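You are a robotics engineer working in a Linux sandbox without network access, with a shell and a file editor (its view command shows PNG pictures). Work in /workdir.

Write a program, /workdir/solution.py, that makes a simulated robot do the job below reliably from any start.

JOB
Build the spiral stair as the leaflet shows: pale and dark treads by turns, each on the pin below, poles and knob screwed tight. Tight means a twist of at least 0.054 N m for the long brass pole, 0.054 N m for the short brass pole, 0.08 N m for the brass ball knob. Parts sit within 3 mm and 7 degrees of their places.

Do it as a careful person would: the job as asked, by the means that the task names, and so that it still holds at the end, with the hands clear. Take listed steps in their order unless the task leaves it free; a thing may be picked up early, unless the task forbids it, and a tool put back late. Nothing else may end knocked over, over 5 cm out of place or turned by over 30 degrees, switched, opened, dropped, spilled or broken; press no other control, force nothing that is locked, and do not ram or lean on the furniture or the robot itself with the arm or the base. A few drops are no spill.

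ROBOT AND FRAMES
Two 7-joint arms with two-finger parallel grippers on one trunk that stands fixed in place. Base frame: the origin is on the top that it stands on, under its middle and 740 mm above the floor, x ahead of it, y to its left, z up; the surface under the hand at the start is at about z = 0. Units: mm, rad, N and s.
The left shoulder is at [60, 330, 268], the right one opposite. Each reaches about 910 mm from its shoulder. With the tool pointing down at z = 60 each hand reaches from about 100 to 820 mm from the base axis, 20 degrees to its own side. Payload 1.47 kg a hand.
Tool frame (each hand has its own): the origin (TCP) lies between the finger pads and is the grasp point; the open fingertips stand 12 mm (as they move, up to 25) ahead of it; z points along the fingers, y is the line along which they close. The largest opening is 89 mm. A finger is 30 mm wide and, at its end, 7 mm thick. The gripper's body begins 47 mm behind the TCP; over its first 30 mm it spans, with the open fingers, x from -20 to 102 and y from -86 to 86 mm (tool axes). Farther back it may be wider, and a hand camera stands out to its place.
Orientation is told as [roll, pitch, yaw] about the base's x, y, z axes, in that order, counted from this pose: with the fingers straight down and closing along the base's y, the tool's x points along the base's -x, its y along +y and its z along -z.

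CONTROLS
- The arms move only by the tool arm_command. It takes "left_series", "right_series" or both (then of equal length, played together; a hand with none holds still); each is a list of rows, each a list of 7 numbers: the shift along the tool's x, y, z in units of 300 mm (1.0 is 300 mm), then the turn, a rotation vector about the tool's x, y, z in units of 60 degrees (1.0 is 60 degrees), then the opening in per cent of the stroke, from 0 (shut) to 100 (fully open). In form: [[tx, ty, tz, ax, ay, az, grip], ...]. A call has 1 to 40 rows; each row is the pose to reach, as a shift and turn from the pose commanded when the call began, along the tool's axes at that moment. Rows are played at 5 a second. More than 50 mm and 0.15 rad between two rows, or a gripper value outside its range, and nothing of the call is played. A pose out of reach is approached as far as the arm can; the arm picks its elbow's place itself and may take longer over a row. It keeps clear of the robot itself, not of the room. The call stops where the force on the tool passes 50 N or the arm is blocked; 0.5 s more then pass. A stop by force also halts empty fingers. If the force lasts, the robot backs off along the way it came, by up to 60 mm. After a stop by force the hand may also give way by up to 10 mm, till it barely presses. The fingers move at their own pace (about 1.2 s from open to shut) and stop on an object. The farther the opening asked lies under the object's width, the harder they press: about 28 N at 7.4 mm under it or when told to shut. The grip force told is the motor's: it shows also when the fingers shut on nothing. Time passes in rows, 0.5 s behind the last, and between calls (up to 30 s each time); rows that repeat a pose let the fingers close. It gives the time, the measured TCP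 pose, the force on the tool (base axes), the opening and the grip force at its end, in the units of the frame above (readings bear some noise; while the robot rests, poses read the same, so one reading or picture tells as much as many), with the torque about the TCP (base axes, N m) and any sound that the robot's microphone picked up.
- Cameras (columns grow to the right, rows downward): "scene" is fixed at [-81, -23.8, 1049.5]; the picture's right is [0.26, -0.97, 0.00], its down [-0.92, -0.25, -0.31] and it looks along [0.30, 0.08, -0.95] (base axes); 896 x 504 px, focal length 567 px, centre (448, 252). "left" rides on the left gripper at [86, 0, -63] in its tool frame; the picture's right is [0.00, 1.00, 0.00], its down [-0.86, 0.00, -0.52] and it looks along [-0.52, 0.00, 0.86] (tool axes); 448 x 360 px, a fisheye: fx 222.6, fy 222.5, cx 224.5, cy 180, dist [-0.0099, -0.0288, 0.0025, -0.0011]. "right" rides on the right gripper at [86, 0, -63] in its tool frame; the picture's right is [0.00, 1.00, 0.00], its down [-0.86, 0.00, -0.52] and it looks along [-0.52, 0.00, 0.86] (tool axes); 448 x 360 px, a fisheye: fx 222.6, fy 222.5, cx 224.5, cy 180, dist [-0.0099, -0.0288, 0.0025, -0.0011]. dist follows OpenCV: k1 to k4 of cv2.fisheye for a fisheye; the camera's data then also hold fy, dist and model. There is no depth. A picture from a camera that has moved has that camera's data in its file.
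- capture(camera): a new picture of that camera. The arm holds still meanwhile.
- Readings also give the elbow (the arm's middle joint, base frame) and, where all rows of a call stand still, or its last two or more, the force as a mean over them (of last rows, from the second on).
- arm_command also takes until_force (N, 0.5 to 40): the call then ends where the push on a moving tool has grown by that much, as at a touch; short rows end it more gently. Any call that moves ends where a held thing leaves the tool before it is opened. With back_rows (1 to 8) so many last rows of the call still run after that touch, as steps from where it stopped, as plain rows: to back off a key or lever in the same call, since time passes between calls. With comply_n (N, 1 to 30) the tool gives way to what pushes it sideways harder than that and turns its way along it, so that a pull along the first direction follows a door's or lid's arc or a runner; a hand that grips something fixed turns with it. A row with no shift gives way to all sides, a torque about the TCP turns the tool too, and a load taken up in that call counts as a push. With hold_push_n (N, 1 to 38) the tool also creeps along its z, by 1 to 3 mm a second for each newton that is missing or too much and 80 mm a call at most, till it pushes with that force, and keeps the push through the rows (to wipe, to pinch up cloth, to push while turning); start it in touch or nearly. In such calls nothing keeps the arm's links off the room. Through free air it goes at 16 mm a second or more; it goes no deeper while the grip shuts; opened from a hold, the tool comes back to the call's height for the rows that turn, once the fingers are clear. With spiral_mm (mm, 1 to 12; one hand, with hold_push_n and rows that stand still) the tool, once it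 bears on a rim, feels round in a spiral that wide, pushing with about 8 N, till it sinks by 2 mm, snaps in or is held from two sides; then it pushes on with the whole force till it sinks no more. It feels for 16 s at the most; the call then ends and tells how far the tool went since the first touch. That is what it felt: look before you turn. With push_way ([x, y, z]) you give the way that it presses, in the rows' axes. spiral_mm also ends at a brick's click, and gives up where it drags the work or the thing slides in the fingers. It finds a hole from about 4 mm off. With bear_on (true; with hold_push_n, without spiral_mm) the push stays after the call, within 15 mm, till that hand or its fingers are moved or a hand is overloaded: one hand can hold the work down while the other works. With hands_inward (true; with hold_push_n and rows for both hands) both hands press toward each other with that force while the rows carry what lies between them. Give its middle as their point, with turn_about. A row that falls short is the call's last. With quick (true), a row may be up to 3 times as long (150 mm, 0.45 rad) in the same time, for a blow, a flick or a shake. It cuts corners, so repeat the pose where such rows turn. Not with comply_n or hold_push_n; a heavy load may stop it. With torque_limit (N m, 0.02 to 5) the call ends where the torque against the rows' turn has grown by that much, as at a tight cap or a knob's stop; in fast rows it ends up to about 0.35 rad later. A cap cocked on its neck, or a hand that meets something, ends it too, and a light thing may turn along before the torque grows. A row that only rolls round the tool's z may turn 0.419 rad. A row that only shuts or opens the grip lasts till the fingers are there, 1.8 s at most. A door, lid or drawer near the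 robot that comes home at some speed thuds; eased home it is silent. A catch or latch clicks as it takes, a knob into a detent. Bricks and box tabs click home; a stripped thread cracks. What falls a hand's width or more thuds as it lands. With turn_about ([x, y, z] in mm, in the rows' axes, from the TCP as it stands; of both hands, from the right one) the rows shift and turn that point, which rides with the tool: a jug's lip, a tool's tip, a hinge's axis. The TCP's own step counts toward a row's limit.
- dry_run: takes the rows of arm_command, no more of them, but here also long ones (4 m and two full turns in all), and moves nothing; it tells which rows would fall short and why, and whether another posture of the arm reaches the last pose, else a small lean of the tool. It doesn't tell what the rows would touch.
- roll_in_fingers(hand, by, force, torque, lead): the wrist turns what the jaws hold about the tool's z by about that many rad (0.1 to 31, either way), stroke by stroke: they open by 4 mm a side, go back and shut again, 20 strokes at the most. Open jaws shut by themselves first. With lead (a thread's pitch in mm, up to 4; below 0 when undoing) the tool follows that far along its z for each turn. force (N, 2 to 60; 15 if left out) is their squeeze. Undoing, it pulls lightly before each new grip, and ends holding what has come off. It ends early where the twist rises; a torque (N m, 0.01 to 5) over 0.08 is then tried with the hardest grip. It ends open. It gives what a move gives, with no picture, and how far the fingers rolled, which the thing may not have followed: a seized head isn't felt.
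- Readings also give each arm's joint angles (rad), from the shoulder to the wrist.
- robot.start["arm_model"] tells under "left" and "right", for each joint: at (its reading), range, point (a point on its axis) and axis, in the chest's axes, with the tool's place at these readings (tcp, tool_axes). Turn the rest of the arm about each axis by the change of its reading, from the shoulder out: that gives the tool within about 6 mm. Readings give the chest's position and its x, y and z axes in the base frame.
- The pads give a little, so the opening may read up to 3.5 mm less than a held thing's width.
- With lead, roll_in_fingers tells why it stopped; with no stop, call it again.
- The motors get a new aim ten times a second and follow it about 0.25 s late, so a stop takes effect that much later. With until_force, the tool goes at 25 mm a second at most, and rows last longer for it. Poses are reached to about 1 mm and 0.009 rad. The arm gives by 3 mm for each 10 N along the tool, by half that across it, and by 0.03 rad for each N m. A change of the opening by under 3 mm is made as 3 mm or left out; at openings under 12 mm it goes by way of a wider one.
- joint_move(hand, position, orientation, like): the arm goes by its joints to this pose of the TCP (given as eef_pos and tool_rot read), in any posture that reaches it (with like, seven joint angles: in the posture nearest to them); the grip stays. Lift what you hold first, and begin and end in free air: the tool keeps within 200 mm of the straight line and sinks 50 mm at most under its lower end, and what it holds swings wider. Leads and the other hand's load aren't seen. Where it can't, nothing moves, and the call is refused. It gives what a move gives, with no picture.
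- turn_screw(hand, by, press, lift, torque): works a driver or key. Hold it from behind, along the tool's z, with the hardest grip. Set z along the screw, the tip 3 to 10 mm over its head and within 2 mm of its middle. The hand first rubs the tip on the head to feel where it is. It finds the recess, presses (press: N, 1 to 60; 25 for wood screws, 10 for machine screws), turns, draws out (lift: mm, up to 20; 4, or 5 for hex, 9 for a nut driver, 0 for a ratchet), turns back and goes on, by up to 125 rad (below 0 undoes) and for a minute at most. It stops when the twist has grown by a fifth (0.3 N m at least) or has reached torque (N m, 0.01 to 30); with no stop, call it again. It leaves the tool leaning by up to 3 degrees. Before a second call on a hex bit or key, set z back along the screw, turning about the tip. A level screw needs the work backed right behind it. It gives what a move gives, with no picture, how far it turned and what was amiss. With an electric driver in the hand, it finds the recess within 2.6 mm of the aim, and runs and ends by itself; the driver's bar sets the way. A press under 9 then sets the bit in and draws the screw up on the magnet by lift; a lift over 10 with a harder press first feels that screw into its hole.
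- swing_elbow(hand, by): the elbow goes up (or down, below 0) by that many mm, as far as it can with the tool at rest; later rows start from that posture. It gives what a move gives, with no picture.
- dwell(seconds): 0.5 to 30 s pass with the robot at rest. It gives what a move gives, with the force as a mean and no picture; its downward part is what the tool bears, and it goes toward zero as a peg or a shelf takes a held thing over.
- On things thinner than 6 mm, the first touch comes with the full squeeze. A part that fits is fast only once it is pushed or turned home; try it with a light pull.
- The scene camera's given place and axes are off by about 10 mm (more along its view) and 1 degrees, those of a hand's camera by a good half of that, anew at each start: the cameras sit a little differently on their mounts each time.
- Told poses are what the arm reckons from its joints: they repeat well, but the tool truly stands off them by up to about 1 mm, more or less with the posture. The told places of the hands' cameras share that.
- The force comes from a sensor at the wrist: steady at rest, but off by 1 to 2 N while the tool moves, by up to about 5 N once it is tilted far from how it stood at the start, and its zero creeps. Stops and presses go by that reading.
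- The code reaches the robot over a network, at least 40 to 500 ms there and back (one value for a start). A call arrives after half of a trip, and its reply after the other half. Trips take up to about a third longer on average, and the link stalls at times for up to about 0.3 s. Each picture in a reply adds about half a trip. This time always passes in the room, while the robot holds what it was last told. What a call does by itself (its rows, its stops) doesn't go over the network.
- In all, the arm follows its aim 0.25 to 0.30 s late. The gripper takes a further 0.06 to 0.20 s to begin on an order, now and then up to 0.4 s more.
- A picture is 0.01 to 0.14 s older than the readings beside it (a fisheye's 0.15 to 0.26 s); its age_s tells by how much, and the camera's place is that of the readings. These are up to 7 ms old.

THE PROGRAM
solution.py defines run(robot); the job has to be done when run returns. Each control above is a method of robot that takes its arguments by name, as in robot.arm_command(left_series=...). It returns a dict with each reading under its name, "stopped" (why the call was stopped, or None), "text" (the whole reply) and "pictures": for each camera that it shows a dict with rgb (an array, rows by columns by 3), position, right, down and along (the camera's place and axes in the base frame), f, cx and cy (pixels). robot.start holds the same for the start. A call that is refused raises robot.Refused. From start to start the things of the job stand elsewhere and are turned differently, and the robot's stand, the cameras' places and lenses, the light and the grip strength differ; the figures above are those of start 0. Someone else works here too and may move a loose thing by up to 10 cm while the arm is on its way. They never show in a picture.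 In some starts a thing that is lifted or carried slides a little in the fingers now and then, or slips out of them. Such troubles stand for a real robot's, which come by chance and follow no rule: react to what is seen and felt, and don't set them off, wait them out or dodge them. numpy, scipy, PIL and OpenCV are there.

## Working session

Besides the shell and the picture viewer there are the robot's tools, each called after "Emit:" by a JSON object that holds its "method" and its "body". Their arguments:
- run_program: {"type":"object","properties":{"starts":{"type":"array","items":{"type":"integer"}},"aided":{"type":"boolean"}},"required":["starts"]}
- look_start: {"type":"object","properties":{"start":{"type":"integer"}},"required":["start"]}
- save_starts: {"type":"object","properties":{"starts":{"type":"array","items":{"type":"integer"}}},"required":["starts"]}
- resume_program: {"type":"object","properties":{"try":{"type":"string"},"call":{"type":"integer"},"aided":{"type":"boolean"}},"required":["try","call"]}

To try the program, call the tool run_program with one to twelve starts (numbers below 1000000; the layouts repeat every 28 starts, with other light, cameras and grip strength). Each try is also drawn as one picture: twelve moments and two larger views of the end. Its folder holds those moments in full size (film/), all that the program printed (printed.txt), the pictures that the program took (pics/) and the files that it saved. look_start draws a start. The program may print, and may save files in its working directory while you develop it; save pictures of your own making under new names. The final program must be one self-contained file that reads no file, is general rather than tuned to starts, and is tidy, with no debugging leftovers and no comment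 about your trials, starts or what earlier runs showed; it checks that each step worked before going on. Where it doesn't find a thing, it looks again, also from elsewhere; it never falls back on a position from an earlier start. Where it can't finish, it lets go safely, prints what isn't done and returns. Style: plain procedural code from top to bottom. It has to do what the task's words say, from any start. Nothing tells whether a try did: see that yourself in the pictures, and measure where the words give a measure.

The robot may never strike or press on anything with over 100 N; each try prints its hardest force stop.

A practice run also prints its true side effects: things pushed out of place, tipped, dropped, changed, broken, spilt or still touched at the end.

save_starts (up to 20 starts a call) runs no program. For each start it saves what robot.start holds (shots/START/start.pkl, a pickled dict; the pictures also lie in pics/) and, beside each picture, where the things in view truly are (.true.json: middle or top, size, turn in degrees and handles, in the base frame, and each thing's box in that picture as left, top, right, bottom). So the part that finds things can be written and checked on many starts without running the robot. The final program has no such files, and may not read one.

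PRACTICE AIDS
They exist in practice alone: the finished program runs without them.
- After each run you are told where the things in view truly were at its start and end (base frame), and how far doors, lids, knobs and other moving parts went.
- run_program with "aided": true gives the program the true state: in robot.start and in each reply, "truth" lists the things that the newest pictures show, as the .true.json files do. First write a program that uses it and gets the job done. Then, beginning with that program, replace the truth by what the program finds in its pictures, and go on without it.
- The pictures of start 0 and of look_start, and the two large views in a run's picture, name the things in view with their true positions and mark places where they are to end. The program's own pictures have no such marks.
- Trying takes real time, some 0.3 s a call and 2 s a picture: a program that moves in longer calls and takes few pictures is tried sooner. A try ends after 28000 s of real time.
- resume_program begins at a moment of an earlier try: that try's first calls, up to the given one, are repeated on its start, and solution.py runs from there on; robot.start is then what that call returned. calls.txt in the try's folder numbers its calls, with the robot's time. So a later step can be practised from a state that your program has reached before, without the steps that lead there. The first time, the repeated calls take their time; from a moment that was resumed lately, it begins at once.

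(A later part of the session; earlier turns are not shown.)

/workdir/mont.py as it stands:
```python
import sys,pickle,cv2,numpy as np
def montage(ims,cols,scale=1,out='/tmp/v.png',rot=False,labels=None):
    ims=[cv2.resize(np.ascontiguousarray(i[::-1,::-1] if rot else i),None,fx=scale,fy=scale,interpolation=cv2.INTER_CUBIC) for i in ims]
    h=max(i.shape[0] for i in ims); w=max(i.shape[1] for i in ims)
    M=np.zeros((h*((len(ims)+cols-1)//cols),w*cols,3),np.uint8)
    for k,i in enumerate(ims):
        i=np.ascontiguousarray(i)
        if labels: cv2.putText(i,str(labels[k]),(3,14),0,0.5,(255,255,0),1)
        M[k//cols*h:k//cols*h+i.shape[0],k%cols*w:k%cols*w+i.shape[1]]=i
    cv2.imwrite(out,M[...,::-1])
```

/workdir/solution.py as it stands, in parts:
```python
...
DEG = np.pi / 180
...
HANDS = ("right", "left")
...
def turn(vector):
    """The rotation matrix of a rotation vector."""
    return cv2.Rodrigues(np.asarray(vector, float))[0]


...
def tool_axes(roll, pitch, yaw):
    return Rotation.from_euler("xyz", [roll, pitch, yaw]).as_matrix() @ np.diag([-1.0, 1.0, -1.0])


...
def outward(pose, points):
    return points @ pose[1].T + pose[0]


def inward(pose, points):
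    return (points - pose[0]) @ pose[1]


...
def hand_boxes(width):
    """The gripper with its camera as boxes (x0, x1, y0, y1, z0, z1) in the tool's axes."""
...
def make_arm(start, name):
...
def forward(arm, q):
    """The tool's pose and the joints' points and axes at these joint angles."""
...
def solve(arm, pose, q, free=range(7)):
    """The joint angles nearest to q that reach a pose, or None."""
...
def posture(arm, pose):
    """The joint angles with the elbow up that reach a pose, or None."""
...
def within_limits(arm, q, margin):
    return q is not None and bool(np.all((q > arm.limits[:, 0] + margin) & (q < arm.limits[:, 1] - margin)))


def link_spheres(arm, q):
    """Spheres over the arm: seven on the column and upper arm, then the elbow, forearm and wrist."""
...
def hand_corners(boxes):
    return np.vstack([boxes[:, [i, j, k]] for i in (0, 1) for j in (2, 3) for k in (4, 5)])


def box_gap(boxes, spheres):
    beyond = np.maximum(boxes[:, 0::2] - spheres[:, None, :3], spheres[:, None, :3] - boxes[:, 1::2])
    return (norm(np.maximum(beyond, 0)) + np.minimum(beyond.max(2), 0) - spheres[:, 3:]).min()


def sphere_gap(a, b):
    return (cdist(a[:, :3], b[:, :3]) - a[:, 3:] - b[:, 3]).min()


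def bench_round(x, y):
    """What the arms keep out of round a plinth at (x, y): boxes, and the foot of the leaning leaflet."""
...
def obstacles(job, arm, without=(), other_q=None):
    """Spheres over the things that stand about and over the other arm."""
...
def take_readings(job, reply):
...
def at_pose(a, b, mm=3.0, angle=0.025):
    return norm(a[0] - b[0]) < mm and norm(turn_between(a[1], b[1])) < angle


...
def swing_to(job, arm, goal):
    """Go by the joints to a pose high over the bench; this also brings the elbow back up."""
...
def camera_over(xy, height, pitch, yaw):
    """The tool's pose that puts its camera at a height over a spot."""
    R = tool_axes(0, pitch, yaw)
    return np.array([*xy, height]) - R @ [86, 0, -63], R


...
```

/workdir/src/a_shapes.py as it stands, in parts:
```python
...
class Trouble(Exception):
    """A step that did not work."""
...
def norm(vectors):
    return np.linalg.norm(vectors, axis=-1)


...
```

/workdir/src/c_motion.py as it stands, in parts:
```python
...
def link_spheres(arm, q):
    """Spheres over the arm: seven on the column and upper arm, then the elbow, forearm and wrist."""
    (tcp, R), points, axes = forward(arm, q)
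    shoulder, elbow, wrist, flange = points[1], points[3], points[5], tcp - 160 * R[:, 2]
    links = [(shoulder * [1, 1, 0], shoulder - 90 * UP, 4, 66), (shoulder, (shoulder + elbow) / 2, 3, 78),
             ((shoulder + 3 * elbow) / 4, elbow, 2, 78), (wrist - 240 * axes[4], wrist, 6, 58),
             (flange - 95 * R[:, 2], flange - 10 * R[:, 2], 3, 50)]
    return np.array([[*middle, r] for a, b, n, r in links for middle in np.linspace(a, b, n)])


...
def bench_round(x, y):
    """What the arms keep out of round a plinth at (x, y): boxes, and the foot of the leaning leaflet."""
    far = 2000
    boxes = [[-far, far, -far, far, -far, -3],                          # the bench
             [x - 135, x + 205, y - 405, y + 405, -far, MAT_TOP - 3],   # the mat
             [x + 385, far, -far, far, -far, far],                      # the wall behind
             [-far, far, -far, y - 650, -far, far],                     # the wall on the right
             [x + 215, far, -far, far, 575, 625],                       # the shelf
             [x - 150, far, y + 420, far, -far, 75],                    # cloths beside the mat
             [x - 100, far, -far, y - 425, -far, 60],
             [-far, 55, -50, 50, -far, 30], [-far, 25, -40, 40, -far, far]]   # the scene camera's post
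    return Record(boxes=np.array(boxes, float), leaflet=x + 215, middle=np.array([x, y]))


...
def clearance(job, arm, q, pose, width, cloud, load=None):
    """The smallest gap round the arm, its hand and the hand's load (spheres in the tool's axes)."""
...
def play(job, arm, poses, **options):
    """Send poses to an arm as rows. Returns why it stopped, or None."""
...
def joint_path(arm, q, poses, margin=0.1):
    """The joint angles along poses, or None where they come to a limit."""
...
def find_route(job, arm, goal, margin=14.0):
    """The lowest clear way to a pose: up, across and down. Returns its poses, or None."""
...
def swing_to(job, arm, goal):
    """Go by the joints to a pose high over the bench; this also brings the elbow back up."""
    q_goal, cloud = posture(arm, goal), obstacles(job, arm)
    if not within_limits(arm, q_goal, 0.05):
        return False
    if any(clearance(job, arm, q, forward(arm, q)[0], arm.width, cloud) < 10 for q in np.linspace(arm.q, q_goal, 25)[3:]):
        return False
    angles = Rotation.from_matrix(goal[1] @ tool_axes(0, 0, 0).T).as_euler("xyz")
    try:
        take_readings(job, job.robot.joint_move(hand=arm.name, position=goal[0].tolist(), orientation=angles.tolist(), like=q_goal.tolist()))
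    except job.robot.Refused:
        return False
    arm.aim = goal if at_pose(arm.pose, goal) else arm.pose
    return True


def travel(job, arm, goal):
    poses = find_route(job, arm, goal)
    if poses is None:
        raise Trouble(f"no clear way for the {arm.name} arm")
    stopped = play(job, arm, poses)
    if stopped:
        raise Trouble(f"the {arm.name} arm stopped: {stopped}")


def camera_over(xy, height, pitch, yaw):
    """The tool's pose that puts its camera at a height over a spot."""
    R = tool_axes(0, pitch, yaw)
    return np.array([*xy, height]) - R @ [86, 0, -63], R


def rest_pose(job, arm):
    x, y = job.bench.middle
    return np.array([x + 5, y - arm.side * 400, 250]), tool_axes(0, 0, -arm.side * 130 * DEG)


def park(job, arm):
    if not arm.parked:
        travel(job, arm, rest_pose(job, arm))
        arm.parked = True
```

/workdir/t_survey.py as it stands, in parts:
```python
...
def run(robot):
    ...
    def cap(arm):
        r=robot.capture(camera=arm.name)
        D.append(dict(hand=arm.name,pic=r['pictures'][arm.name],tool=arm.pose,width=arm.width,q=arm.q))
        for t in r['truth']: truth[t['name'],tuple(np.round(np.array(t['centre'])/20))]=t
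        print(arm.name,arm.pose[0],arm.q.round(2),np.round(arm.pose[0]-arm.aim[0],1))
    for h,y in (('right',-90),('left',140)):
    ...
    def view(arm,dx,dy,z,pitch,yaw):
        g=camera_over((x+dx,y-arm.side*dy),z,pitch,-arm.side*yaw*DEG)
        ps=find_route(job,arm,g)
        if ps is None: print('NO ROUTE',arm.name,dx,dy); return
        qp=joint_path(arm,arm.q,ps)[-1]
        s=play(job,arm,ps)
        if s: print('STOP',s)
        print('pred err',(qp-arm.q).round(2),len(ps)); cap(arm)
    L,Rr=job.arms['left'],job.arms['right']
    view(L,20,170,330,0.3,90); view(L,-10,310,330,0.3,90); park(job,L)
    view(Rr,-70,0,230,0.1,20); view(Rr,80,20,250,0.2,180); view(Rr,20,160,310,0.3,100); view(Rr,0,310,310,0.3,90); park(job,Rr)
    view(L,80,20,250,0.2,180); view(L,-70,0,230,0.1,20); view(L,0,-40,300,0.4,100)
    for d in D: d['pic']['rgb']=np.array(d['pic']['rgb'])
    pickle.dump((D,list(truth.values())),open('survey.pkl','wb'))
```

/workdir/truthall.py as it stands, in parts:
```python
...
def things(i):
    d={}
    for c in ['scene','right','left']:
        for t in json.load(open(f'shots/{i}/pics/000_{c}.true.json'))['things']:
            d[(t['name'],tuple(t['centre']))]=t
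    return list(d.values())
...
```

```bash
cd /workdir; export OMP_NUM_THREADS=1; cat > mock.py <<'E'
"""kinematic stand-in for the robot"""
import pickle, numpy as np, truthall
from scipy.spatial.transform import Rotation
class Mock:
    class Refused(Exception): pass
    def __init__(s,S,i):
        s.S=S; s.start=pickle.load(open(f'/workdir/shots/{i}/start.pkl','rb')); s.T=truthall.things(i)
        if not any('plinth' in t['name'] for t in s.T):
            c=[t for t in s.T if 'long' in t['name']][0]['centre']; s.T.append(dict(name='slate plinth',centre=[c[0]-113,c[1]-345,29]))
        s.arm={h:S.make_arm(s.start,h) for h in S.HANDS}; s.q={h:np.array(s.start[h+'_joint angles']) for h in S.HANDS}
        s.pose={h:(np.array(s.start[h+'_eef_pos']),S.tool_axes(*s.start[h+'_tool_rot'])) for h in S.HANDS}; s.w={h:89. for h in S.HANDS}; s.calls=0; s.rows=0
    def reply(s):
        r=dict(stopped=None,text=''); s.calls+=1
        for h in s.q:
            r[h+'_eef_pos']=s.pose[h][0].tolist(); r[h+'_tool_rot']=Rotation.from_matrix(s.pose[h][1]@np.diag([-1.,1,-1])).as_euler('xyz').tolist()
            r[h+'_joint angles']=s.q[h].tolist(); r[h+'_gripper_width']=s.w[h]; r[h+'_ft_force']=[0,0,0]; r[h+'_moment']=[0,0,0]
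        return r
    def arm_command(s,**kw):
        for h in s.q:
            rows=kw.get(h+'_series')
            if not rows: continue
            assert len(rows)<=40
            p0,R0=s.pose[h]; s.rows+=len(rows)
            for r in rows:
                pose=p0+R0@np.array(r[:3])*300,R0@s.S.turn(np.array(r[3:6])*np.pi/3)
                assert s.S.at_pose(pose,s.pose[h],50,0.15)
                q=s.S.solve(s.arm[h],pose,s.q[h]); assert s.S.within_limits(s.arm[h],q,0),(h,q)
                s.q[h]=q; s.pose[h]=pose; s.w[h]=r[6]*.89
        return s.reply()
    def joint_move(s,hand,position,orientation,like):
        s.pose[hand]=np.array(position),s.S.tool_axes(*orientation); s.q[hand]=np.array(like); return s.reply()
    def capture(s,camera): return dict(pictures={camera:dict(rgb=None)},truth=s.T)
def explain(S,job,arm,q,pose,width,cloud,load=None):
    boxes,links=S.hand_boxes(width),S.link_spheres(arm,q); c=S.outward(pose,S.hand_corners(boxes)); probes=np.vstack([np.c_[c,np.zeros(len(c))],links[6:]])
    f=lambda a:S.box_gap(boxes,np.c_[S.inward(pose,a[:,:3]),a[:,3]])
    bl=(job.bench.leaflet-probes[:,0])*.875+probes[:,2]*.485
    d=dict(hand_cloud=f(cloud),hand_self=f(links[:7]+[0,0,0,10]),arm_cloud=S.sphere_gap(links[6:],cloud),wrist_self=S.sphere_gap(links[13:],links[:6]),leaflet=(np.maximum(bl,probes[:,2]-270)-probes[:,3]).min())
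    for i,b in enumerate(job.bench.boxes): d['box%d'%i]=S.box_gap(b[None],probes)
    return {k:round(float(v)) for k,v in d.items() if v<25}
E
cat > /tmp/a.py <<'E'
import sys; sys.path.insert(0,'/workdir')
import solution as S; from solution import *; from mock import *
for i in (0,5):
    robot=Mock(S,i)
    job = Record(robot=robot, arms={h: make_arm(robot.start, h) for h in HANDS}, parts=[], bench=bench_round(290, 0))
    take_readings(job, robot.start)
    for a in job.arms.values(): a.aim = a.pose
    for h,y in (('right',-90),('left',140)):
        arm=job.arms[h]; g=camera_over((320,y),330,0.3,-arm.side*90*DEG); qg=posture(arm,g); print(h,qg.round(2))
        for q in np.linspace(arm.q,qg,7): print(forward(arm,q)[0][0].round(),explain(S,job,arm,q,forward(arm,q)[0],89,obstacles(job,arm)))
        print(swing_to(job,arm,g))
E
python /tmp/a.py
```

```text
right [ 0.42 -0.67  0.    2.63  0.31  1.08 -1.29]
[462.  -5. 337.] {'box4': -7}
[441. -32. 333.] {'box4': 13}
[418. -59. 324.] {}
[395. -86. 311.] {}
[ 370. -112.  293.] {}
[ 345. -134.  271.] {}
[ 320. -154.  244.] {}
False
left [ 0.24 -0.74  0.    2.65  0.32  1.17 -1.45]
[415. 488. 251.] {}
[415. 436. 252.] {}
[409. 385. 253.] {}
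[396. 336. 253.] {}
[377. 289. 252.] {}
[352. 245. 249.] {}
[320. 204. 244.] {}
True
right [ 0.42 -0.67  0.    2.63  0.31  1.08 -1.28]
[ 414. -207.  304.] {}
[ 389. -193.  304.] {}
[ 367. -180.  301.] {}
[ 348. -169.  295.] {}
[ 334. -160.  283.] {}
[ 325. -154.  266.] {}
[ 320. -154.  244.] {}
True
left [ 0.24 -0.74  0.    2.66  0.32  1.17 -1.45]
[382.  86. 355.] {'box4': -57}
[374. 109. 340.] {'box4': -32}
[363. 131. 324.] {'box4': -5}
[352. 151. 307.] {'box4': 24}
[341. 169. 288.] {}
[330. 187. 267.] {}
[320. 204. 244.] {}
False
```

```bash
cd /workdir; export OMP_NUM_THREADS=1; cat > /tmp/a.py <<'E'
import sys; sys.path.insert(0,'/workdir')
import solution as S; from solution import *; from mock import *; from mont import *
ims=[]
for i in range(28):
    robot=Mock(S,i); x,y=[t['centre'][:2] for t in robot.T if 'plinth' in t['name']][0]
    m=0
    for h in HANDS:
        L=link_spheres(robot.arm[h],robot.q[h]); dz=np.maximum(abs(L[:,2]-595)-10,0); k=dz<L[:,3]
        m=max(m,(L[k,0]+np.sqrt(L[k,3]**2-dz[k]**2)).max())
    p=robot.start['pictures']['scene']
    print(i,x,y,round(m-x),np.round(p['position']),np.round(p['along'],2))
    ims.append((p['along'][2],p['rgb'],i))
ims.sort(key=lambda a:-a[0])
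montage([a[1] for a in ims[:6]],3,0.65,labels=[a[2] for a in ims])
E
python /tmp/a.py
```

```text
0 325.0 20.0 187 [ -81.  -24. 1050.] [ 0.3   0.08 -0.95]
1 325.0 -130.0 226 [ 20. 730. 333.] [ 0.47 -0.85 -0.23]
2 325.0 -80.0 232 [-53. -13. 991.] [ 0.36 -0.02 -0.93]
3 325.0 -80.0 224 [-181.  477.  778.] [ 0.53 -0.49 -0.69]
4 325.0 -80.0 112 [ -23.  -76. 1077.] [ 0.35  0.06 -0.94]
5 325.0 -180.0 241 [ -27. -194. 1028.] [ 0.34  0.04 -0.94]
6 325.0 20.0 186 [ -48.  -23. 1034.] [ 0.27  0.06 -0.96]
7 325.0 -30.0 219 [  -8.   24. 1049.] [ 0.32 -0.06 -0.94]
8 325.0 -80.0 229 [-317.  556. 1089.] [ 0.43 -0.49 -0.75]
9 325.0 -80.0 262 [ 113.  252. 1007.] [ 0.2  -0.27 -0.94]
10 325.0 20.0 208 [  85.   54. 1022.] [ 0.26 -0.02 -0.97]
11 275.0 -30.0 278 [  60.   12. 1078.] [ 0.15 -0.04 -0.99]
12 325.0 -80.0 164 [-165. 1029.  555.] [ 0.48 -0.81 -0.33]
13 275.0 -30.0 122 [ -93.  -42. 1032.] [ 0.3   0.03 -0.95]
14 325.0 -80.0 101 [ -11. -199. 1007.] [ 0.33  0.22 -0.92]
15 325.0 20.0 186 [ -10.   92. 1124.] [ 0.27 -0.08 -0.96]
16 325.0 -80.0 24 [-46. 442. 939.] [ 0.36 -0.47 -0.81]
17 325.0 -80.0 156 [  12.   32. 1091.] [ 0.27 -0.04 -0.96]
18 325.0 20.0 204 [-287.  894. 1537.] [ 0.28 -0.49 -0.83]
19 325.0 20.0 210 [ -60.   69. 1064.] [ 0.3   0.   -0.96]
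20 325.0 20.0 196 [   4.   61. 1106.] [ 0.25 -0.03 -0.97]
21 325.0 -80.0 130 [ -24. -229. 1407.] [ 0.28  0.12 -0.95]
22 325.0 -80.0 232 [-53. -36. 974.] [ 0.37  0.01 -0.93]
23 325.0 -80.0 243 [ -34.  -25. 1078.] [ 0.32 -0.01 -0.95]
24 325.0 -30.0 110 [ -43. -161. 1045.] [ 0.32  0.22 -0.92]
25 325.0 -80.0 216 [  35.   46. 1027.] [ 0.25 -0.07 -0.96]
26 325.0 -30.0 173 [ -46.   52. 1052.] [ 0.31 -0.02 -0.95]
27 325.0 20.0 287 [  10.   67. 1086.] [ 0.25 -0.05 -0.97]
```

View /tmp/v.png

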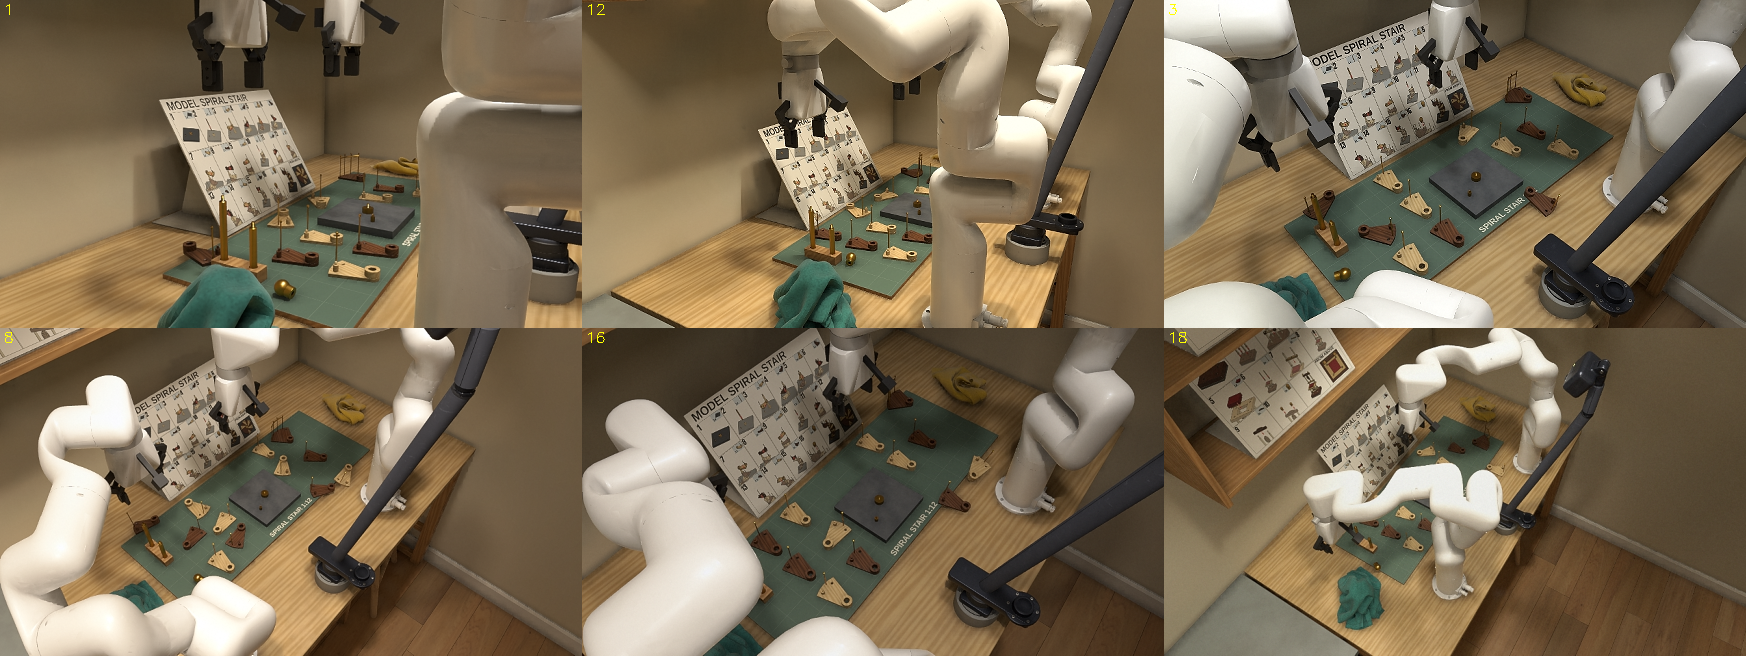

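```bash
cd /workdir; export OMP_NUM_THREADS=1; cat > /tmp/a.py <<'E'
import sys; sys.path.insert(0,'/workdir')
import solution as S; from solution import *; from mock import *; from mont import *
for i,o,pts in ((18,(1164,328),[(1228,500),(1420,340),(1164,450)]),(8,(0,328),[(0,380),(100,331)])):
    p=Mock(S,i).start['pictures']['scene']
    for x,y in pts:
        u,v=(x-o[0])/.65,(y-o[1])/.65
        d=np.array(p['along'])+np.array(p['right'])*(u-p['cx'])/p['f']+np.array(p['down'])*(v-p['cy'])/p['f']
        print(i,[(p['position']+d*(z-p['position'][2])/d[2]).round() for z in (585,605,700)])
for i in (8,18,16,12):
    print([(t['name'],t['centre'],t['size']) for t in Mock(S,i).T if not any(k in t['name'] for k in ('tread','brass','landing'))])
E
python /tmp/a.py
```

```text
18 [array([521., 634., 585.]), array([504., 639., 605.]), array([423., 665., 700.])]
18 [array([ 437., -145.,  585.]), array([ 422., -123.,  605.]), array([349., -20., 700.])]
18 [array([794., 601., 585.]), array([772., 607., 605.]), array([664., 636., 700.])]
8 [array([572., 382., 585.]), array([537., 389., 605.]), array([369., 421., 700.])]
8 [array([586., 155., 585.]), array([550., 171., 605.]), array([380., 247., 700.])]
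[('slate plinth', [325.0, -80.0, 29.0], [160.0, 160.0, 38.0])]Traceback (most recent call last):
  File "/tmp/a.py", line 10, in <module>
    print([(t['name'],t['centre'],t['size']) for t in Mock(S,i).T if not any(k in t['name'] for k in ('tread','brass','landing'))])
                                  ~^^^^^^^^
KeyError: 'size'
```

```bash
cd /workdir; export OMP_NUM_THREADS=1; cat > /tmp/a.py <<'E'
import sys; sys.path.insert(0,'/workdir')
import solution as S; from solution import *; from mock import *; from mont import *
ims=[]
for i in (18,8):
    p=Mock(S,i).start['pictures']['scene']; im=np.array(p['rgb']).copy()
    for x,z,c in ((728,600,(255,0,0)),(600,600,(0,255,0)),(540,600,(0,255,255)),(728,0,(255,0,255))):
        for y in range(-700,900,20):
            d=np.array([x,y,z])-p['position']; w=d@p['along']
            if w>50: cv2.circle(im,(int(p['cx']+p['f']*(d@p['right'])/w),int(p['cy']+p['f']*(d@p['down'])/w)),1,c,-1)
    ims.append(im[:,:600])
montage(ims,2)
E
python /tmp/a.py
```

```text
(no output)
```

View /tmp/v.png

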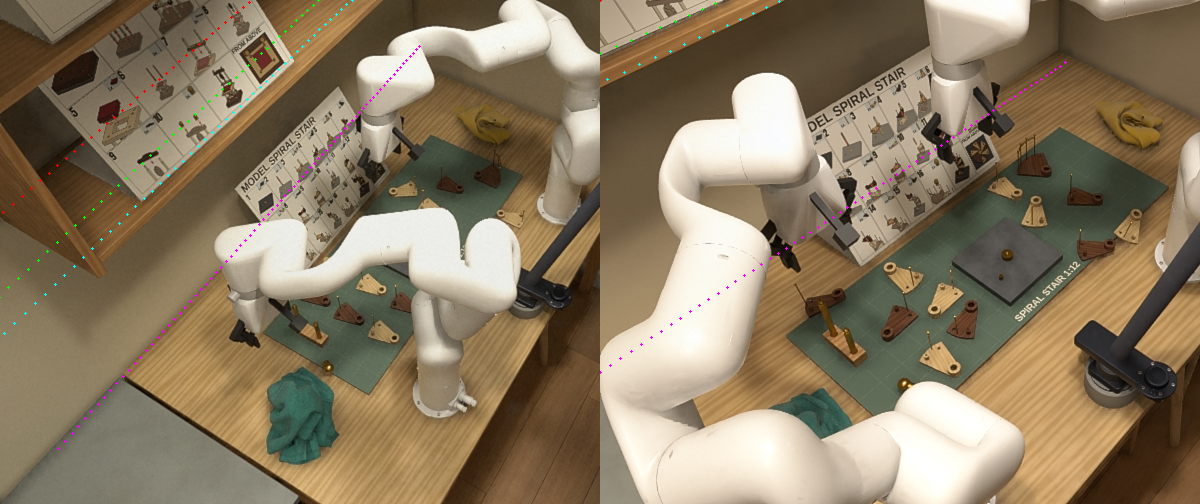

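```bash
cd /workdir; export OMP_NUM_THREADS=1; python - <<'E'
s=open('src/c_motion.py').read()
s=s.replace("""    links = [(shoulder * [1, 1, 0]""","""    forearm = axes[4] * np.sign(axes[4] @ (wrist - elbow))
    links = [(shoulder * [1, 1, 0]""").replace("(wrist - 240 * axes[4], wrist, 6, 58)","(wrist - 250 * forearm, wrist, 6, 56)")
s=s.replace("[x + 215, far, -far, far, 575, 625],                       # the shelf","[x + 190, far, -far, far, 580, far],                       # the shelf")
s=s.replace("[-far, 55, -50, 50, -far, 30], [-far, 25, -40, 40, -far, far]]","[-far, 70, -50, 50, -far, 95], [-far, 20, -40, 40, -far, far]]")
s=s.replace("""    if any(clearance(job, arm, q, forward(arm, q)[0], arm.width, cloud) < 10 for q in np.linspace(arm.q, q_goal, 25)[3:]):
        return False
""","""    gaps = [clearance(job, arm, q, forward(arm, q)[0], arm.width, cloud) for q in np.linspace(arm.q, q_goal, 25)]
    if min(gaps) < min(gaps[0] - 3, 10):
        return False
""")
open('src/c_motion.py','w').write(s)
E
cat src/a_shapes.py src/c_motion.py t_survey.py > solution.py
cat > /tmp/a.py <<'E'
import sys,io,contextlib,os; sys.path.insert(0,'/workdir')
import solution as S; from solution import *; from mock import *
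for i in range(28):
    robot=Mock(S,i); o=io.StringIO(); t=time.time()
    try:
        with contextlib.redirect_stdout(o): run(robot)
    except Trouble as e: print(i,e)
    print(i,[l for l in o.getvalue().split('\n') if 'NO' in l],robot.calls,robot.rows,round(time.time()-t,1))
print(o.getvalue()); os.remove('survey.pkl')
E
python /tmp/a.py
```

```text
0 [] 17 201 0.3
1 [] 17 202 0.3
2 [] 17 201 0.3
3 [] 17 201 0.3
4 [] 17 201 0.3
5 [] 18 208 0.4
6 [] 17 201 0.3
7 [] 17 200 0.3
8 [] 17 201 0.3
9 [] 17 201 0.3
10 [] 17 201 0.3
11 ['NO SWING', 'NO ROUTE left 80 20'] 16 196 0.7
12 [] 17 201 0.3
13 ['NO ROUTE left 80 20'] 16 176 0.7
14 [] 17 201 0.3
15 [] 17 201 0.3
16 [] 17 201 0.3
17 [] 17 201 0.3
18 [] 17 201 0.3
19 [] 17 201 0.3
20 [] 17 201 0.3
21 [] 17 201 0.3
22 [] 17 201 0.3
23 [] 17 201 0.4
24 [] 17 200 0.3
25 [] 17 201 0.3
26 [] 17 200 0.3
27 [] 17 201 0.3
right [ 320.         -153.54116505  244.39906341] [ 0.42 -0.67  0.    2.63  0.31  1.08 -1.28] [0. 0. 0.]
left [320.         203.54116505 244.39906341] [ 0.24 -0.74  0.    2.65  0.32  1.17 -1.45] [0. 0. 0.]
pred err [ 0.  0. -0. -0. -0.  0. -0.] 8
left [345.         253.54116505 244.39906341] [ 0.18 -0.67 -0.11  2.6   0.25  1.19 -1.57] [ 0. -0.  0.]
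pred err [-0. -0. -0.  0. -0.  0.  0.] 11
left [315.         393.54116505 244.39906341] [ 0.01 -0.71 -0.39  2.57  0.03  1.33 -1.87] [ 0. -0.  0.]
pred err [ 0.  0.  0.  0.  0. -0.  0.] 20
right [329.4996325   -7.11564869 158.72906376] [ 0.72 -0.05  0.12  2.3   0.12  0.93 -2.04] [ 0. -0.  0.]
pred err [ 0. -0. -0.  0.  0. -0. -0.] 28
right [ 3.33230442e+02 -9.23705556e-14  1.71170243e+02] [ 0.46 -0.16  0.47  2.41 -0.13  0.76  1.02] [ 0. -0.  0.]
pred err [ 0.  0.  0. -0.  0.  0.  0.] 20
right [ 333.96619248 -202.57583197  224.39906341] [ 0.71 -0.78 -0.41  2.72 -0.04  1.   -0.99] [-0.  0.  0.]
pred err [ 0.  0. -0. -0.  0. -0. -0.] 11
right [ 325.         -353.54116505  224.39906341] [ 0.55 -0.91 -0.72  2.63 -0.26  1.27 -1.45] [-0.  0.  0.]
pred err [-0.  0. -0. -0. -0. -0. -0.] 20
left [333.23044215  40.         171.17024315] [-0.28 -0.58  1.12  2.49  0.51  0.84  0.47] [-0. -0.  0.]
pred err [-0. -0. -0.  0.  0.  0. -0.] 28
left [329.4996325   47.11564869 158.72906376] [ 0.2  -0.16  0.55  2.39  0.22  0.95 -2.18] [-0. -0.  0.]
pred err [-0.  0.  0. -0. -0. -0.  0.] 20
left [315.50528406  33.84720991 208.48317994] [ 0.14 -0.54  0.59  2.61  0.78  0.82 -1.19] [-0. -0.  0.]
```

Emit:
{"method": "run_program", "body": {"starts": [5], "aided": true}}

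```text
start 5: the program ran to its end; ended at 56 s after 28 calls; force stops 0; side effects: none; picture: runs/016_start5/film.png
truly, at the start (base frame, mm): pale maple tread middle [256.0, -422.0, 42.0], turned -15.0 degrees; dark walnut tread middle [256.0, -22.0, 42.0], turned -15.0 degrees; pale maple tread middle [361.0, -322.0, 42.0], turned -15.0 degrees; dark walnut tread middle [517.0, 99.0, 42.0], turned 141.0 degrees; pale maple tread middle [480.0, -23.0, 42.0], turned -64.0 degrees; dark walnut tread middle [173.0, -314.0, 38.0], turned -59.0 degrees; pale maple tread middle [256.0, 78.0, 42.0], turned -15.0 degrees; dark walnut tread middle [361.0, -422.0, 42.0], turned -15.0 degrees; pale maple tread middle [466.0, -322.0, 42.0], turned -15.0 degrees; dark walnut tread middle [361.0, 78.0, 42.0], turned -15.0 degrees; pale maple tread middle [361.0, -22.0, 42.0], turned -15.0 degrees; railed landing middle [480.0, -465.0, 45.0], turned -47.0 degrees; long brass pole middle [438.0, 165.0, 74.0], turned 90.0 degrees; short brass pole middle [382.0, 165.0, 58.0], turned 90.0 degrees; brass ball knob middle [316.0, 183.0, 21.0], turned 176.0 degrees; slate plinth middle [325.0, -180.0, 29.0], turned -90.0 degrees
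truly, at the end (base frame, mm): pale maple tread middle [256.0, -422.0, 42.0], turned -15.0 degrees; dark walnut tread middle [256.0, -22.0, 42.0], turned -15.0 degrees; pale maple tread middle [361.0, -322.0, 42.0], turned -15.0 degrees; pale maple tread middle [480.0, -23.0, 42.0], turned -64.0 degrees; dark walnut tread middle [173.0, -314.0, 38.0], turned -59.0 degrees; pale maple tread middle [256.0, 78.0, 42.0], turned -15.0 degrees; dark walnut tread middle [361.0, -422.0, 42.0], turned -15.0 degrees; pale maple tread middle [466.0, -322.0, 42.0], turned -15.0 degrees; dark walnut tread middle [361.0, 78.0, 42.0], turned -15.0 degrees; pale maple tread middle [361.0, -22.0, 42.0], turned -15.0 degrees; railed landing middle [480.0, -465.0, 45.0], turned -47.0 degrees; long brass pole middle [438.0, 165.0, 74.0], turned 90.0 degrees; short brass pole middle [382.0, 165.0, 58.0], turned 90.0 degrees; brass ball knob middle [316.0, 183.0, 21.0], turned 176.0 degrees; slate plinth middle [325.0, -180.0, 29.0], turned -90.0 degrees; stair job board middle [360.0, -180.0, 16.0], turned -90.0 degrees
right [ 320.1 -153.7  244.4] [ 0.42 -0.67  0.    2.62  0.31  1.09 -1.28] [ 0.1 -0.2  0. ]
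left [320.1 203.4 244.6] [ 0.26 -0.74 -0.02  2.66  0.3   1.17 -1.44] [ 0.1 -0.1  0.2]
pred err [-0.01 -0.    0.01  0.    0.01 -0.   -0.01] 11
left [344.8  53.8 244.7] [ 0.39 -0.4   0.24  2.44  0.41  0.96 -1.16] [-0.2  0.3  0.3]
pred err [ 0.01  0.   -0.01  0.   -0.01 -0.    0.  ] 11
left [314.8 193.4 244.5] [ 0.27 -0.75  0.01  2.66  0.32  1.16 -1.41] [-0.2 -0.1  0.1]
pred err [-0.01  0.    0.01  0.    0.    0.   -0.  ] 20
right [ 329.5 -207.2  158.7] [ 0.61 -0.47 -0.23  2.67 -0.04  1.   -2.36] [ 0.  -0.1 -0. ]
pred err [ 0.    0.   -0.    0.    0.   -0.01  0.01] 28
right [ 333.  -200.1  171.4] [ 0.03 -0.75  0.49  2.83  0.33  0.84  0.23] [-0.2 -0.1  0.2]
pred err [-0.01  0.01  0.01 -0.    0.01 -0.   -0.01] 20
right [ 333.6 -402.5  224.3] [ 0.23 -0.74 -0.6   2.6  -0.1   1.21 -1.6 ] [-0.4  0.1 -0.1]
pred err [ 0.   -0.01 -0.    0.   -0.    0.   -0.  ] 11
right [ 325.  -553.8  224.2] [ 0.33 -0.49 -1.02  2.28 -0.18  1.32 -2.1 ] [ 0.  -0.3 -0.2]
pred err [-0.03  0.03  0.05 -0.   -0.04  0.02  0.03] 20
left [ 333.3 -160.   171.3] [ 0.26  0.5   1.02  1.82 -0.7   1.07  1.56] [0.1 0.  0.1]
pred err [-0. -0. -0.  0.  0. -0. -0.] 28
left [ 329.2 -152.9  158.7] [-0.    1.01  1.46  1.72 -0.92  1.36 -1.18] [-0.3 -0.  -0. ]
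pred err [ 0.   -0.01 -0.01  0.    0.01 -0.01 -0.  ] 20
left [ 315.3 -165.8  208.5] [-0.3   0.67  1.52  2.08 -0.84  0.75  0.23] [-0.2  0.4  0. ]
```

```bash
cd /workdir; export OMP_NUM_THREADS=1; python -c "
from mont import *
D,T=pickle.load(open('runs/016_start5/survey.pkl','rb'))
montage([d['pic']['rgb'] for d in D],4,1,rot=True,labels=list(range(len(D))))"; cat runs/016_start5/calls.txt | cut -c1-110 | head -30
```

```text
1 2.1 s joint_move
2 3.3 s arm_command
3 3.4 s capture
4 5.4 s joint_move
5 6.6 s arm_command
6 6.7 s capture
7 9.6 s arm_command
8 9.7 s capture
9 12.5 s arm_command
10 12.6 s capture
11 16.1 s arm_command
12 20.7 s arm_command
13 20.8 s capture
14 25.0 s arm_command
15 27.7 s arm_command
16 27.7 s capture
17 32.4 s arm_command
18 32.5 s capture
19 35.3 s arm_command
20 35.4 s capture
21 39.1 s arm_command
22 43.8 s arm_command
23 43.8 s capture
24 48.1 s arm_command
25 50.7 s arm_command
26 50.8 s capture
27 55.5 s arm_command
28 55.5 s capture
```

View /tmp/v.png

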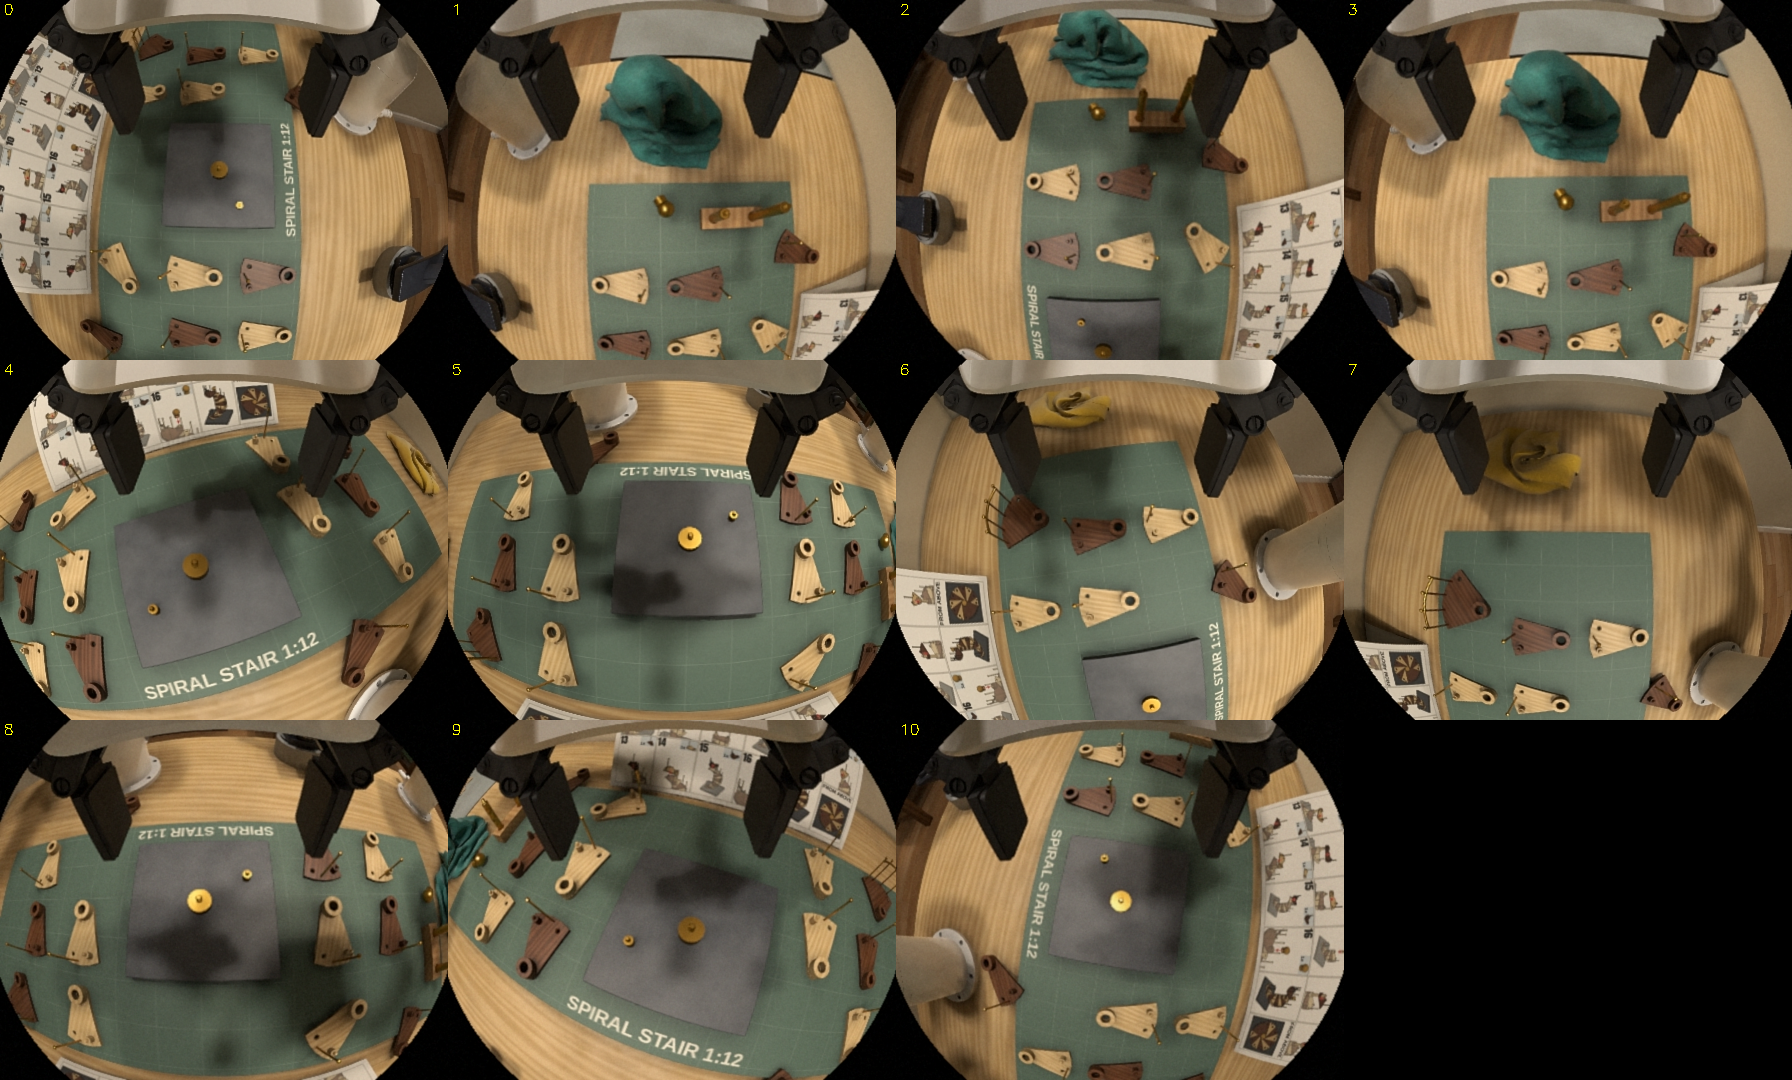

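```bash
cd /workdir; export OMP_NUM_THREADS=1; python - <<'E'
s=open('src/c_motion.py').read()
s=s.replace('''    stopped = play(job, arm, poses)
    if stopped:
        raise Trouble(f"the {arm.name} arm stopped: {stopped}")


def camera_over''','''    stopped = play(job, arm, poses)
    if stopped:
        raise Trouble(f"the {arm.name} arm stopped: {stopped}")
    raise_elbow(job, arm)


def raise_elbow(job, arm):
    """Turning the hand lets the elbow drift aside; bring it back where there is room for that."""
    q = posture(arm, arm.aim)
    if within_limits(arm, q, 0.15) and abs(q[6] - arm.q[6]) < 1.5:
        drift = forward(arm, q)[1][3] - forward(arm, arm.q)[1][3]
        if norm(drift) > 50:
            before = arm.q
            r = take_readings(job, job.robot.swing_elbow(hand=arm.name, by=float(drift[2] + 10)))
            print('ELBOW', drift.round(), before.round(2), arm.q.round(2), q.round(2), (arm.pose[0] - arm.aim[0]).round(1), r['time'], r['text'][:150])


def camera_over''')
open('src/c_motion.py','w').write(s)
s=open('t_survey.py').read()
s=s.replace("""        ps=find_route(job,arm,g)
        if ps is None: print('NO ROUTE',arm.name,dx,dy); return
        qp=joint_path(arm,arm.q,ps)[-1]
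        s=play(job,arm,ps)
        if s: print('STOP',s)
        print('pred err',(qp-arm.q).round(2),len(ps)); cap(arm)""","""        try: travel(job,arm,g)
        except Trouble as e: print('NO',e,dx,dy); return
        cap(arm)""").replace("print(arm.name,arm.pose[0],arm.q.round(2),np.round(arm.pose[0]-arm.aim[0],1))","")
s=s.replace("view(L,20,170,330,0.3,90); view(L,-10,310,330,0.3,90); park(job,L)","view(L,-20,220,310,0.2,60); view(L,60,330,310,0.3,120); park(job,L)")
s=s.replace("view(L,80,20,250,0.2,180); view(L,-70,0,230,0.1,20); view(L,0,-40,300,0.4,100)","view(L,80,20,250,0.2,180); view(L,0,-40,300,0.4,100); view(L,-70,0,230,0.1,20)")
open('t_survey.py','w').write(s)
s=open('mock.py').read()
s=s.replace("    def capture","    def swing_elbow(s,hand,by):\n        s.q[hand]=s.S.posture(s.arm[hand],s.pose[hand]); return s.reply()\n    def capture").replace("r=dict(stopped=None,text='')","r=dict(stopped=None,text='',time=0)")
open('mock.py','w').write(s)
E
cat src/a_shapes.py src/c_motion.py t_survey.py > solution.py; python /tmp/a.py | grep -v '\[\]' | cut -c1-150
```

```text
0 ['NO no clear way for the left arm 80 20'] 20 176 0.6
6 ['NO no clear way for the left arm 80 20'] 20 176 0.6
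10 ['NO no clear way for the left arm 80 20'] 20 176 0.6
11 ['NO SWING', 'NO no clear way for the left arm 80 20'] 23 196 0.6
13 ['NO no clear way for the left arm 80 20'] 22 176 0.6
15 ['NO no clear way for the left arm 80 20'] 20 176 0.6
18 ['NO no clear way for the left arm 80 20'] 20 176 0.6
19 ['NO no clear way for the left arm 80 20'] 20 176 0.6
20 ['NO no clear way for the left arm 80 20'] 20 176 0.6
27 ['NO no clear way for the left arm 80 20'] 20 176 0.6
ELBOW [ 26. -57.   6.] [-0.1  -0.65 -0.31  2.64  0.12  1.09 -1.46] [-0.46 -0.62  0.    2.63  0.33  1.13 -1.65] [-0.46 -0.62  0.    2.63  0.33  1.13 -1
ELBOW [-30.  90.  14.] [ 0.71 -0.78 -0.41  2.72 -0.04  1.   -0.99] [ 0.25 -0.71  0.    2.71  0.32  1.04 -1.29] [ 0.25 -0.71  0.    2.71  0.32  1.04 -1
ELBOW [21. 79. 10.] [ 0.1  -0.72 -0.36  2.64  0.06  1.24 -1.77] [-0.33 -0.66  0.    2.63  0.3   1.28 -2.  ] [-0.33 -0.66  0.    2.63  0.3   1.28 -2.  
ELBOW [-19. -70.   7.] [-0.55 -0.75  0.29  2.58  0.2   1.29 -1.26] [-0.18 -0.71  0.    2.58  0.    1.27 -1.06] [-0.18 -0.71  0.    2.58  0.    1.27 -1
NO no clear way for the left arm 80 20
ELBOW [74. 95. 22.] [-0.02 -0.6   0.72  2.6   0.88  0.89 -1.26] [ 0.77 -0.46  0.    2.65  0.38  0.65 -0.9 ] [ 0.77 -0.46  0.    2.65  0.38  0.65 -0.9 
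```

Emit:
{"method": "run_program", "body": {"starts": [18], "aided": true}}

```text
start 18: the program ran to its end; ended at 69 s after 31 calls; force stops 0; side effects: none; picture: runs/017_start18/film.png
truly, at the start (base frame, mm): pale maple tread middle [159.0, -231.0, 32.0], turned 179.0 degrees; dark walnut tread middle [256.0, 178.0, 42.0], turned -15.0 degrees; pale maple tread middle [361.0, -122.0, 42.0], turned -15.0 degrees; dark walnut tread middle [466.0, 278.0, 42.0], turned -15.0 degrees; pale maple tread middle [479.0, 179.0, 42.0], turned 5.0 degrees; dark walnut tread middle [171.0, -118.0, 38.0], turned -47.0 degrees; pale maple tread middle [256.0, 278.0, 42.0], turned -15.0 degrees; dark walnut tread middle [361.0, -222.0, 42.0], turned -15.0 degrees; pale maple tread middle [470.0, -149.0, 42.0], turned -146.0 degrees; dark walnut tread middle [361.0, 278.0, 42.0], turned -15.0 degrees; pale maple tread middle [361.0, 178.0, 42.0], turned -15.0 degrees; railed landing middle [282.0, -330.0, 45.0], turned 179.0 degrees; long brass pole middle [438.0, 365.0, 74.0], turned 90.0 degrees; short brass pole middle [382.0, 365.0, 58.0], turned 90.0 degrees; brass ball knob middle [319.0, 416.0, 21.0], turned 27.0 degrees; teal t-shirt middle [303.0, 545.0, 34.0], its own corners (two of the hem, then the upper outer ends) [[372.0, 545.0, 2.0], [316.0, 545.0, 1.0], [275.0, 639.0, 1.0], [362.0, 463.0, 5.0]], the middle of its top edge [212.0, 550.0, 2.0], 21% lying open
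truly, at the end (base frame, mm): pale maple tread middle [159.0, -231.0, 32.0], turned 179.0 degrees; dark walnut tread middle [256.0, 178.0, 42.0], turned -15.0 degrees; pale maple tread middle [361.0, -122.0, 42.0], turned -15.0 degrees; dark walnut tread middle [466.0, 278.0, 42.0], turned -15.0 degrees; pale maple tread middle [479.0, 179.0, 42.0], turned 5.0 degrees; dark walnut tread middle [171.0, -118.0, 38.0], turned -47.0 degrees; pale maple tread middle [256.0, 278.0, 42.0], turned -15.0 degrees; dark walnut tread middle [361.0, -222.0, 42.0], turned -15.0 degrees; pale maple tread middle [470.0, -149.0, 42.0], turned -146.0 degrees; dark walnut tread middle [361.0, 278.0, 42.0], turned -15.0 degrees; pale maple tread middle [361.0, 178.0, 42.0], turned -15.0 degrees; railed landing middle [282.0, -330.0, 45.0], turned 179.0 degrees; long brass pole middle [438.0, 365.0, 74.0], turned 90.0 degrees; short brass pole middle [382.0, 365.0, 58.0], turned 90.0 degrees; brass ball knob middle [319.0, 416.0, 21.0], turned 27.0 degrees; slate plinth middle [325.0, 20.0, 29.0], turned -90.0 degrees
ELBOW [ 26. -58.   6.] [-0.1  -0.65 -0.31  2.64  0.12  1.09 -1.46] [-0.16 -0.64 -0.26  2.64  0.16  1.09 -1.49] [-0.46 -0.62  0.    2.63  0.33  1.13 -1.65] [-0.2  0.1  0.1] 19.8 time: 19.8
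left_eef_pos: [353.0, 405.1, 224.5]
left_tool_rot: [0.002, 0.3, 2.095]
left_ft_force: [0.2, -0.1, -0.1]
left_moment: [0.0, 0.02, -0.01]
lef
ELBOW [-30.  90.  14.] [ 0.71 -0.78 -0.41  2.72 -0.04  1.   -0.99] [ 0.52 -0.74 -0.24  2.71  0.12  1.   -1.12] [ 0.25 -0.71  0.    2.71  0.32  1.04 -1.29] [ 0.1 -0.1  0.5] 42.4 time: 42.4
left_eef_pos: [329.8, 420.0, 250.5]
left_tool_rot: [-0.001, -0.003, 2.266]
left_ft_force: [-0.1, 0.0, 0.2]
left_moment: [-0.01, -0.01, 0.01
ELBOW [ 27. 136.  29.] [ 0.36 -0.8  -0.58  2.64 -0.11  1.24 -1.59] [-0.04 -0.69 -0.25  2.64  0.14  1.24 -1.84] [-0.33 -0.66  0.    2.63  0.3   1.28 -2.  ] [0.1 0.2 0.1] 47.3 time: 47.3
left_eef_pos: [329.8, 420.1, 250.5]
left_tool_rot: [-0.001, -0.003, 2.266]
left_ft_force: [-0.1, 0.0, 0.2]
left_moment: [0.0, 0.0, -0.01]
l
ELBOW [121. 117.  51.] [-0.35 -0.65  1.17  2.48  0.6   0.88  0.4 ] [ 0.23 -0.31  0.64  2.52  0.05  0.75  0.83] [ 0.88 -0.25  0.    2.51 -0.22  0.76  1.03] [-0.1  0.2 -0.1] 58.1 time: 58.1
left_eef_pos: [333.1, 40.2, 171.1]
left_tool_rot: [0.0, 0.197, -3.139]
left_ft_force: [0.1, -0.1, 0.0]
left_moment: [0.03, 0.01, 0.01]
left
```

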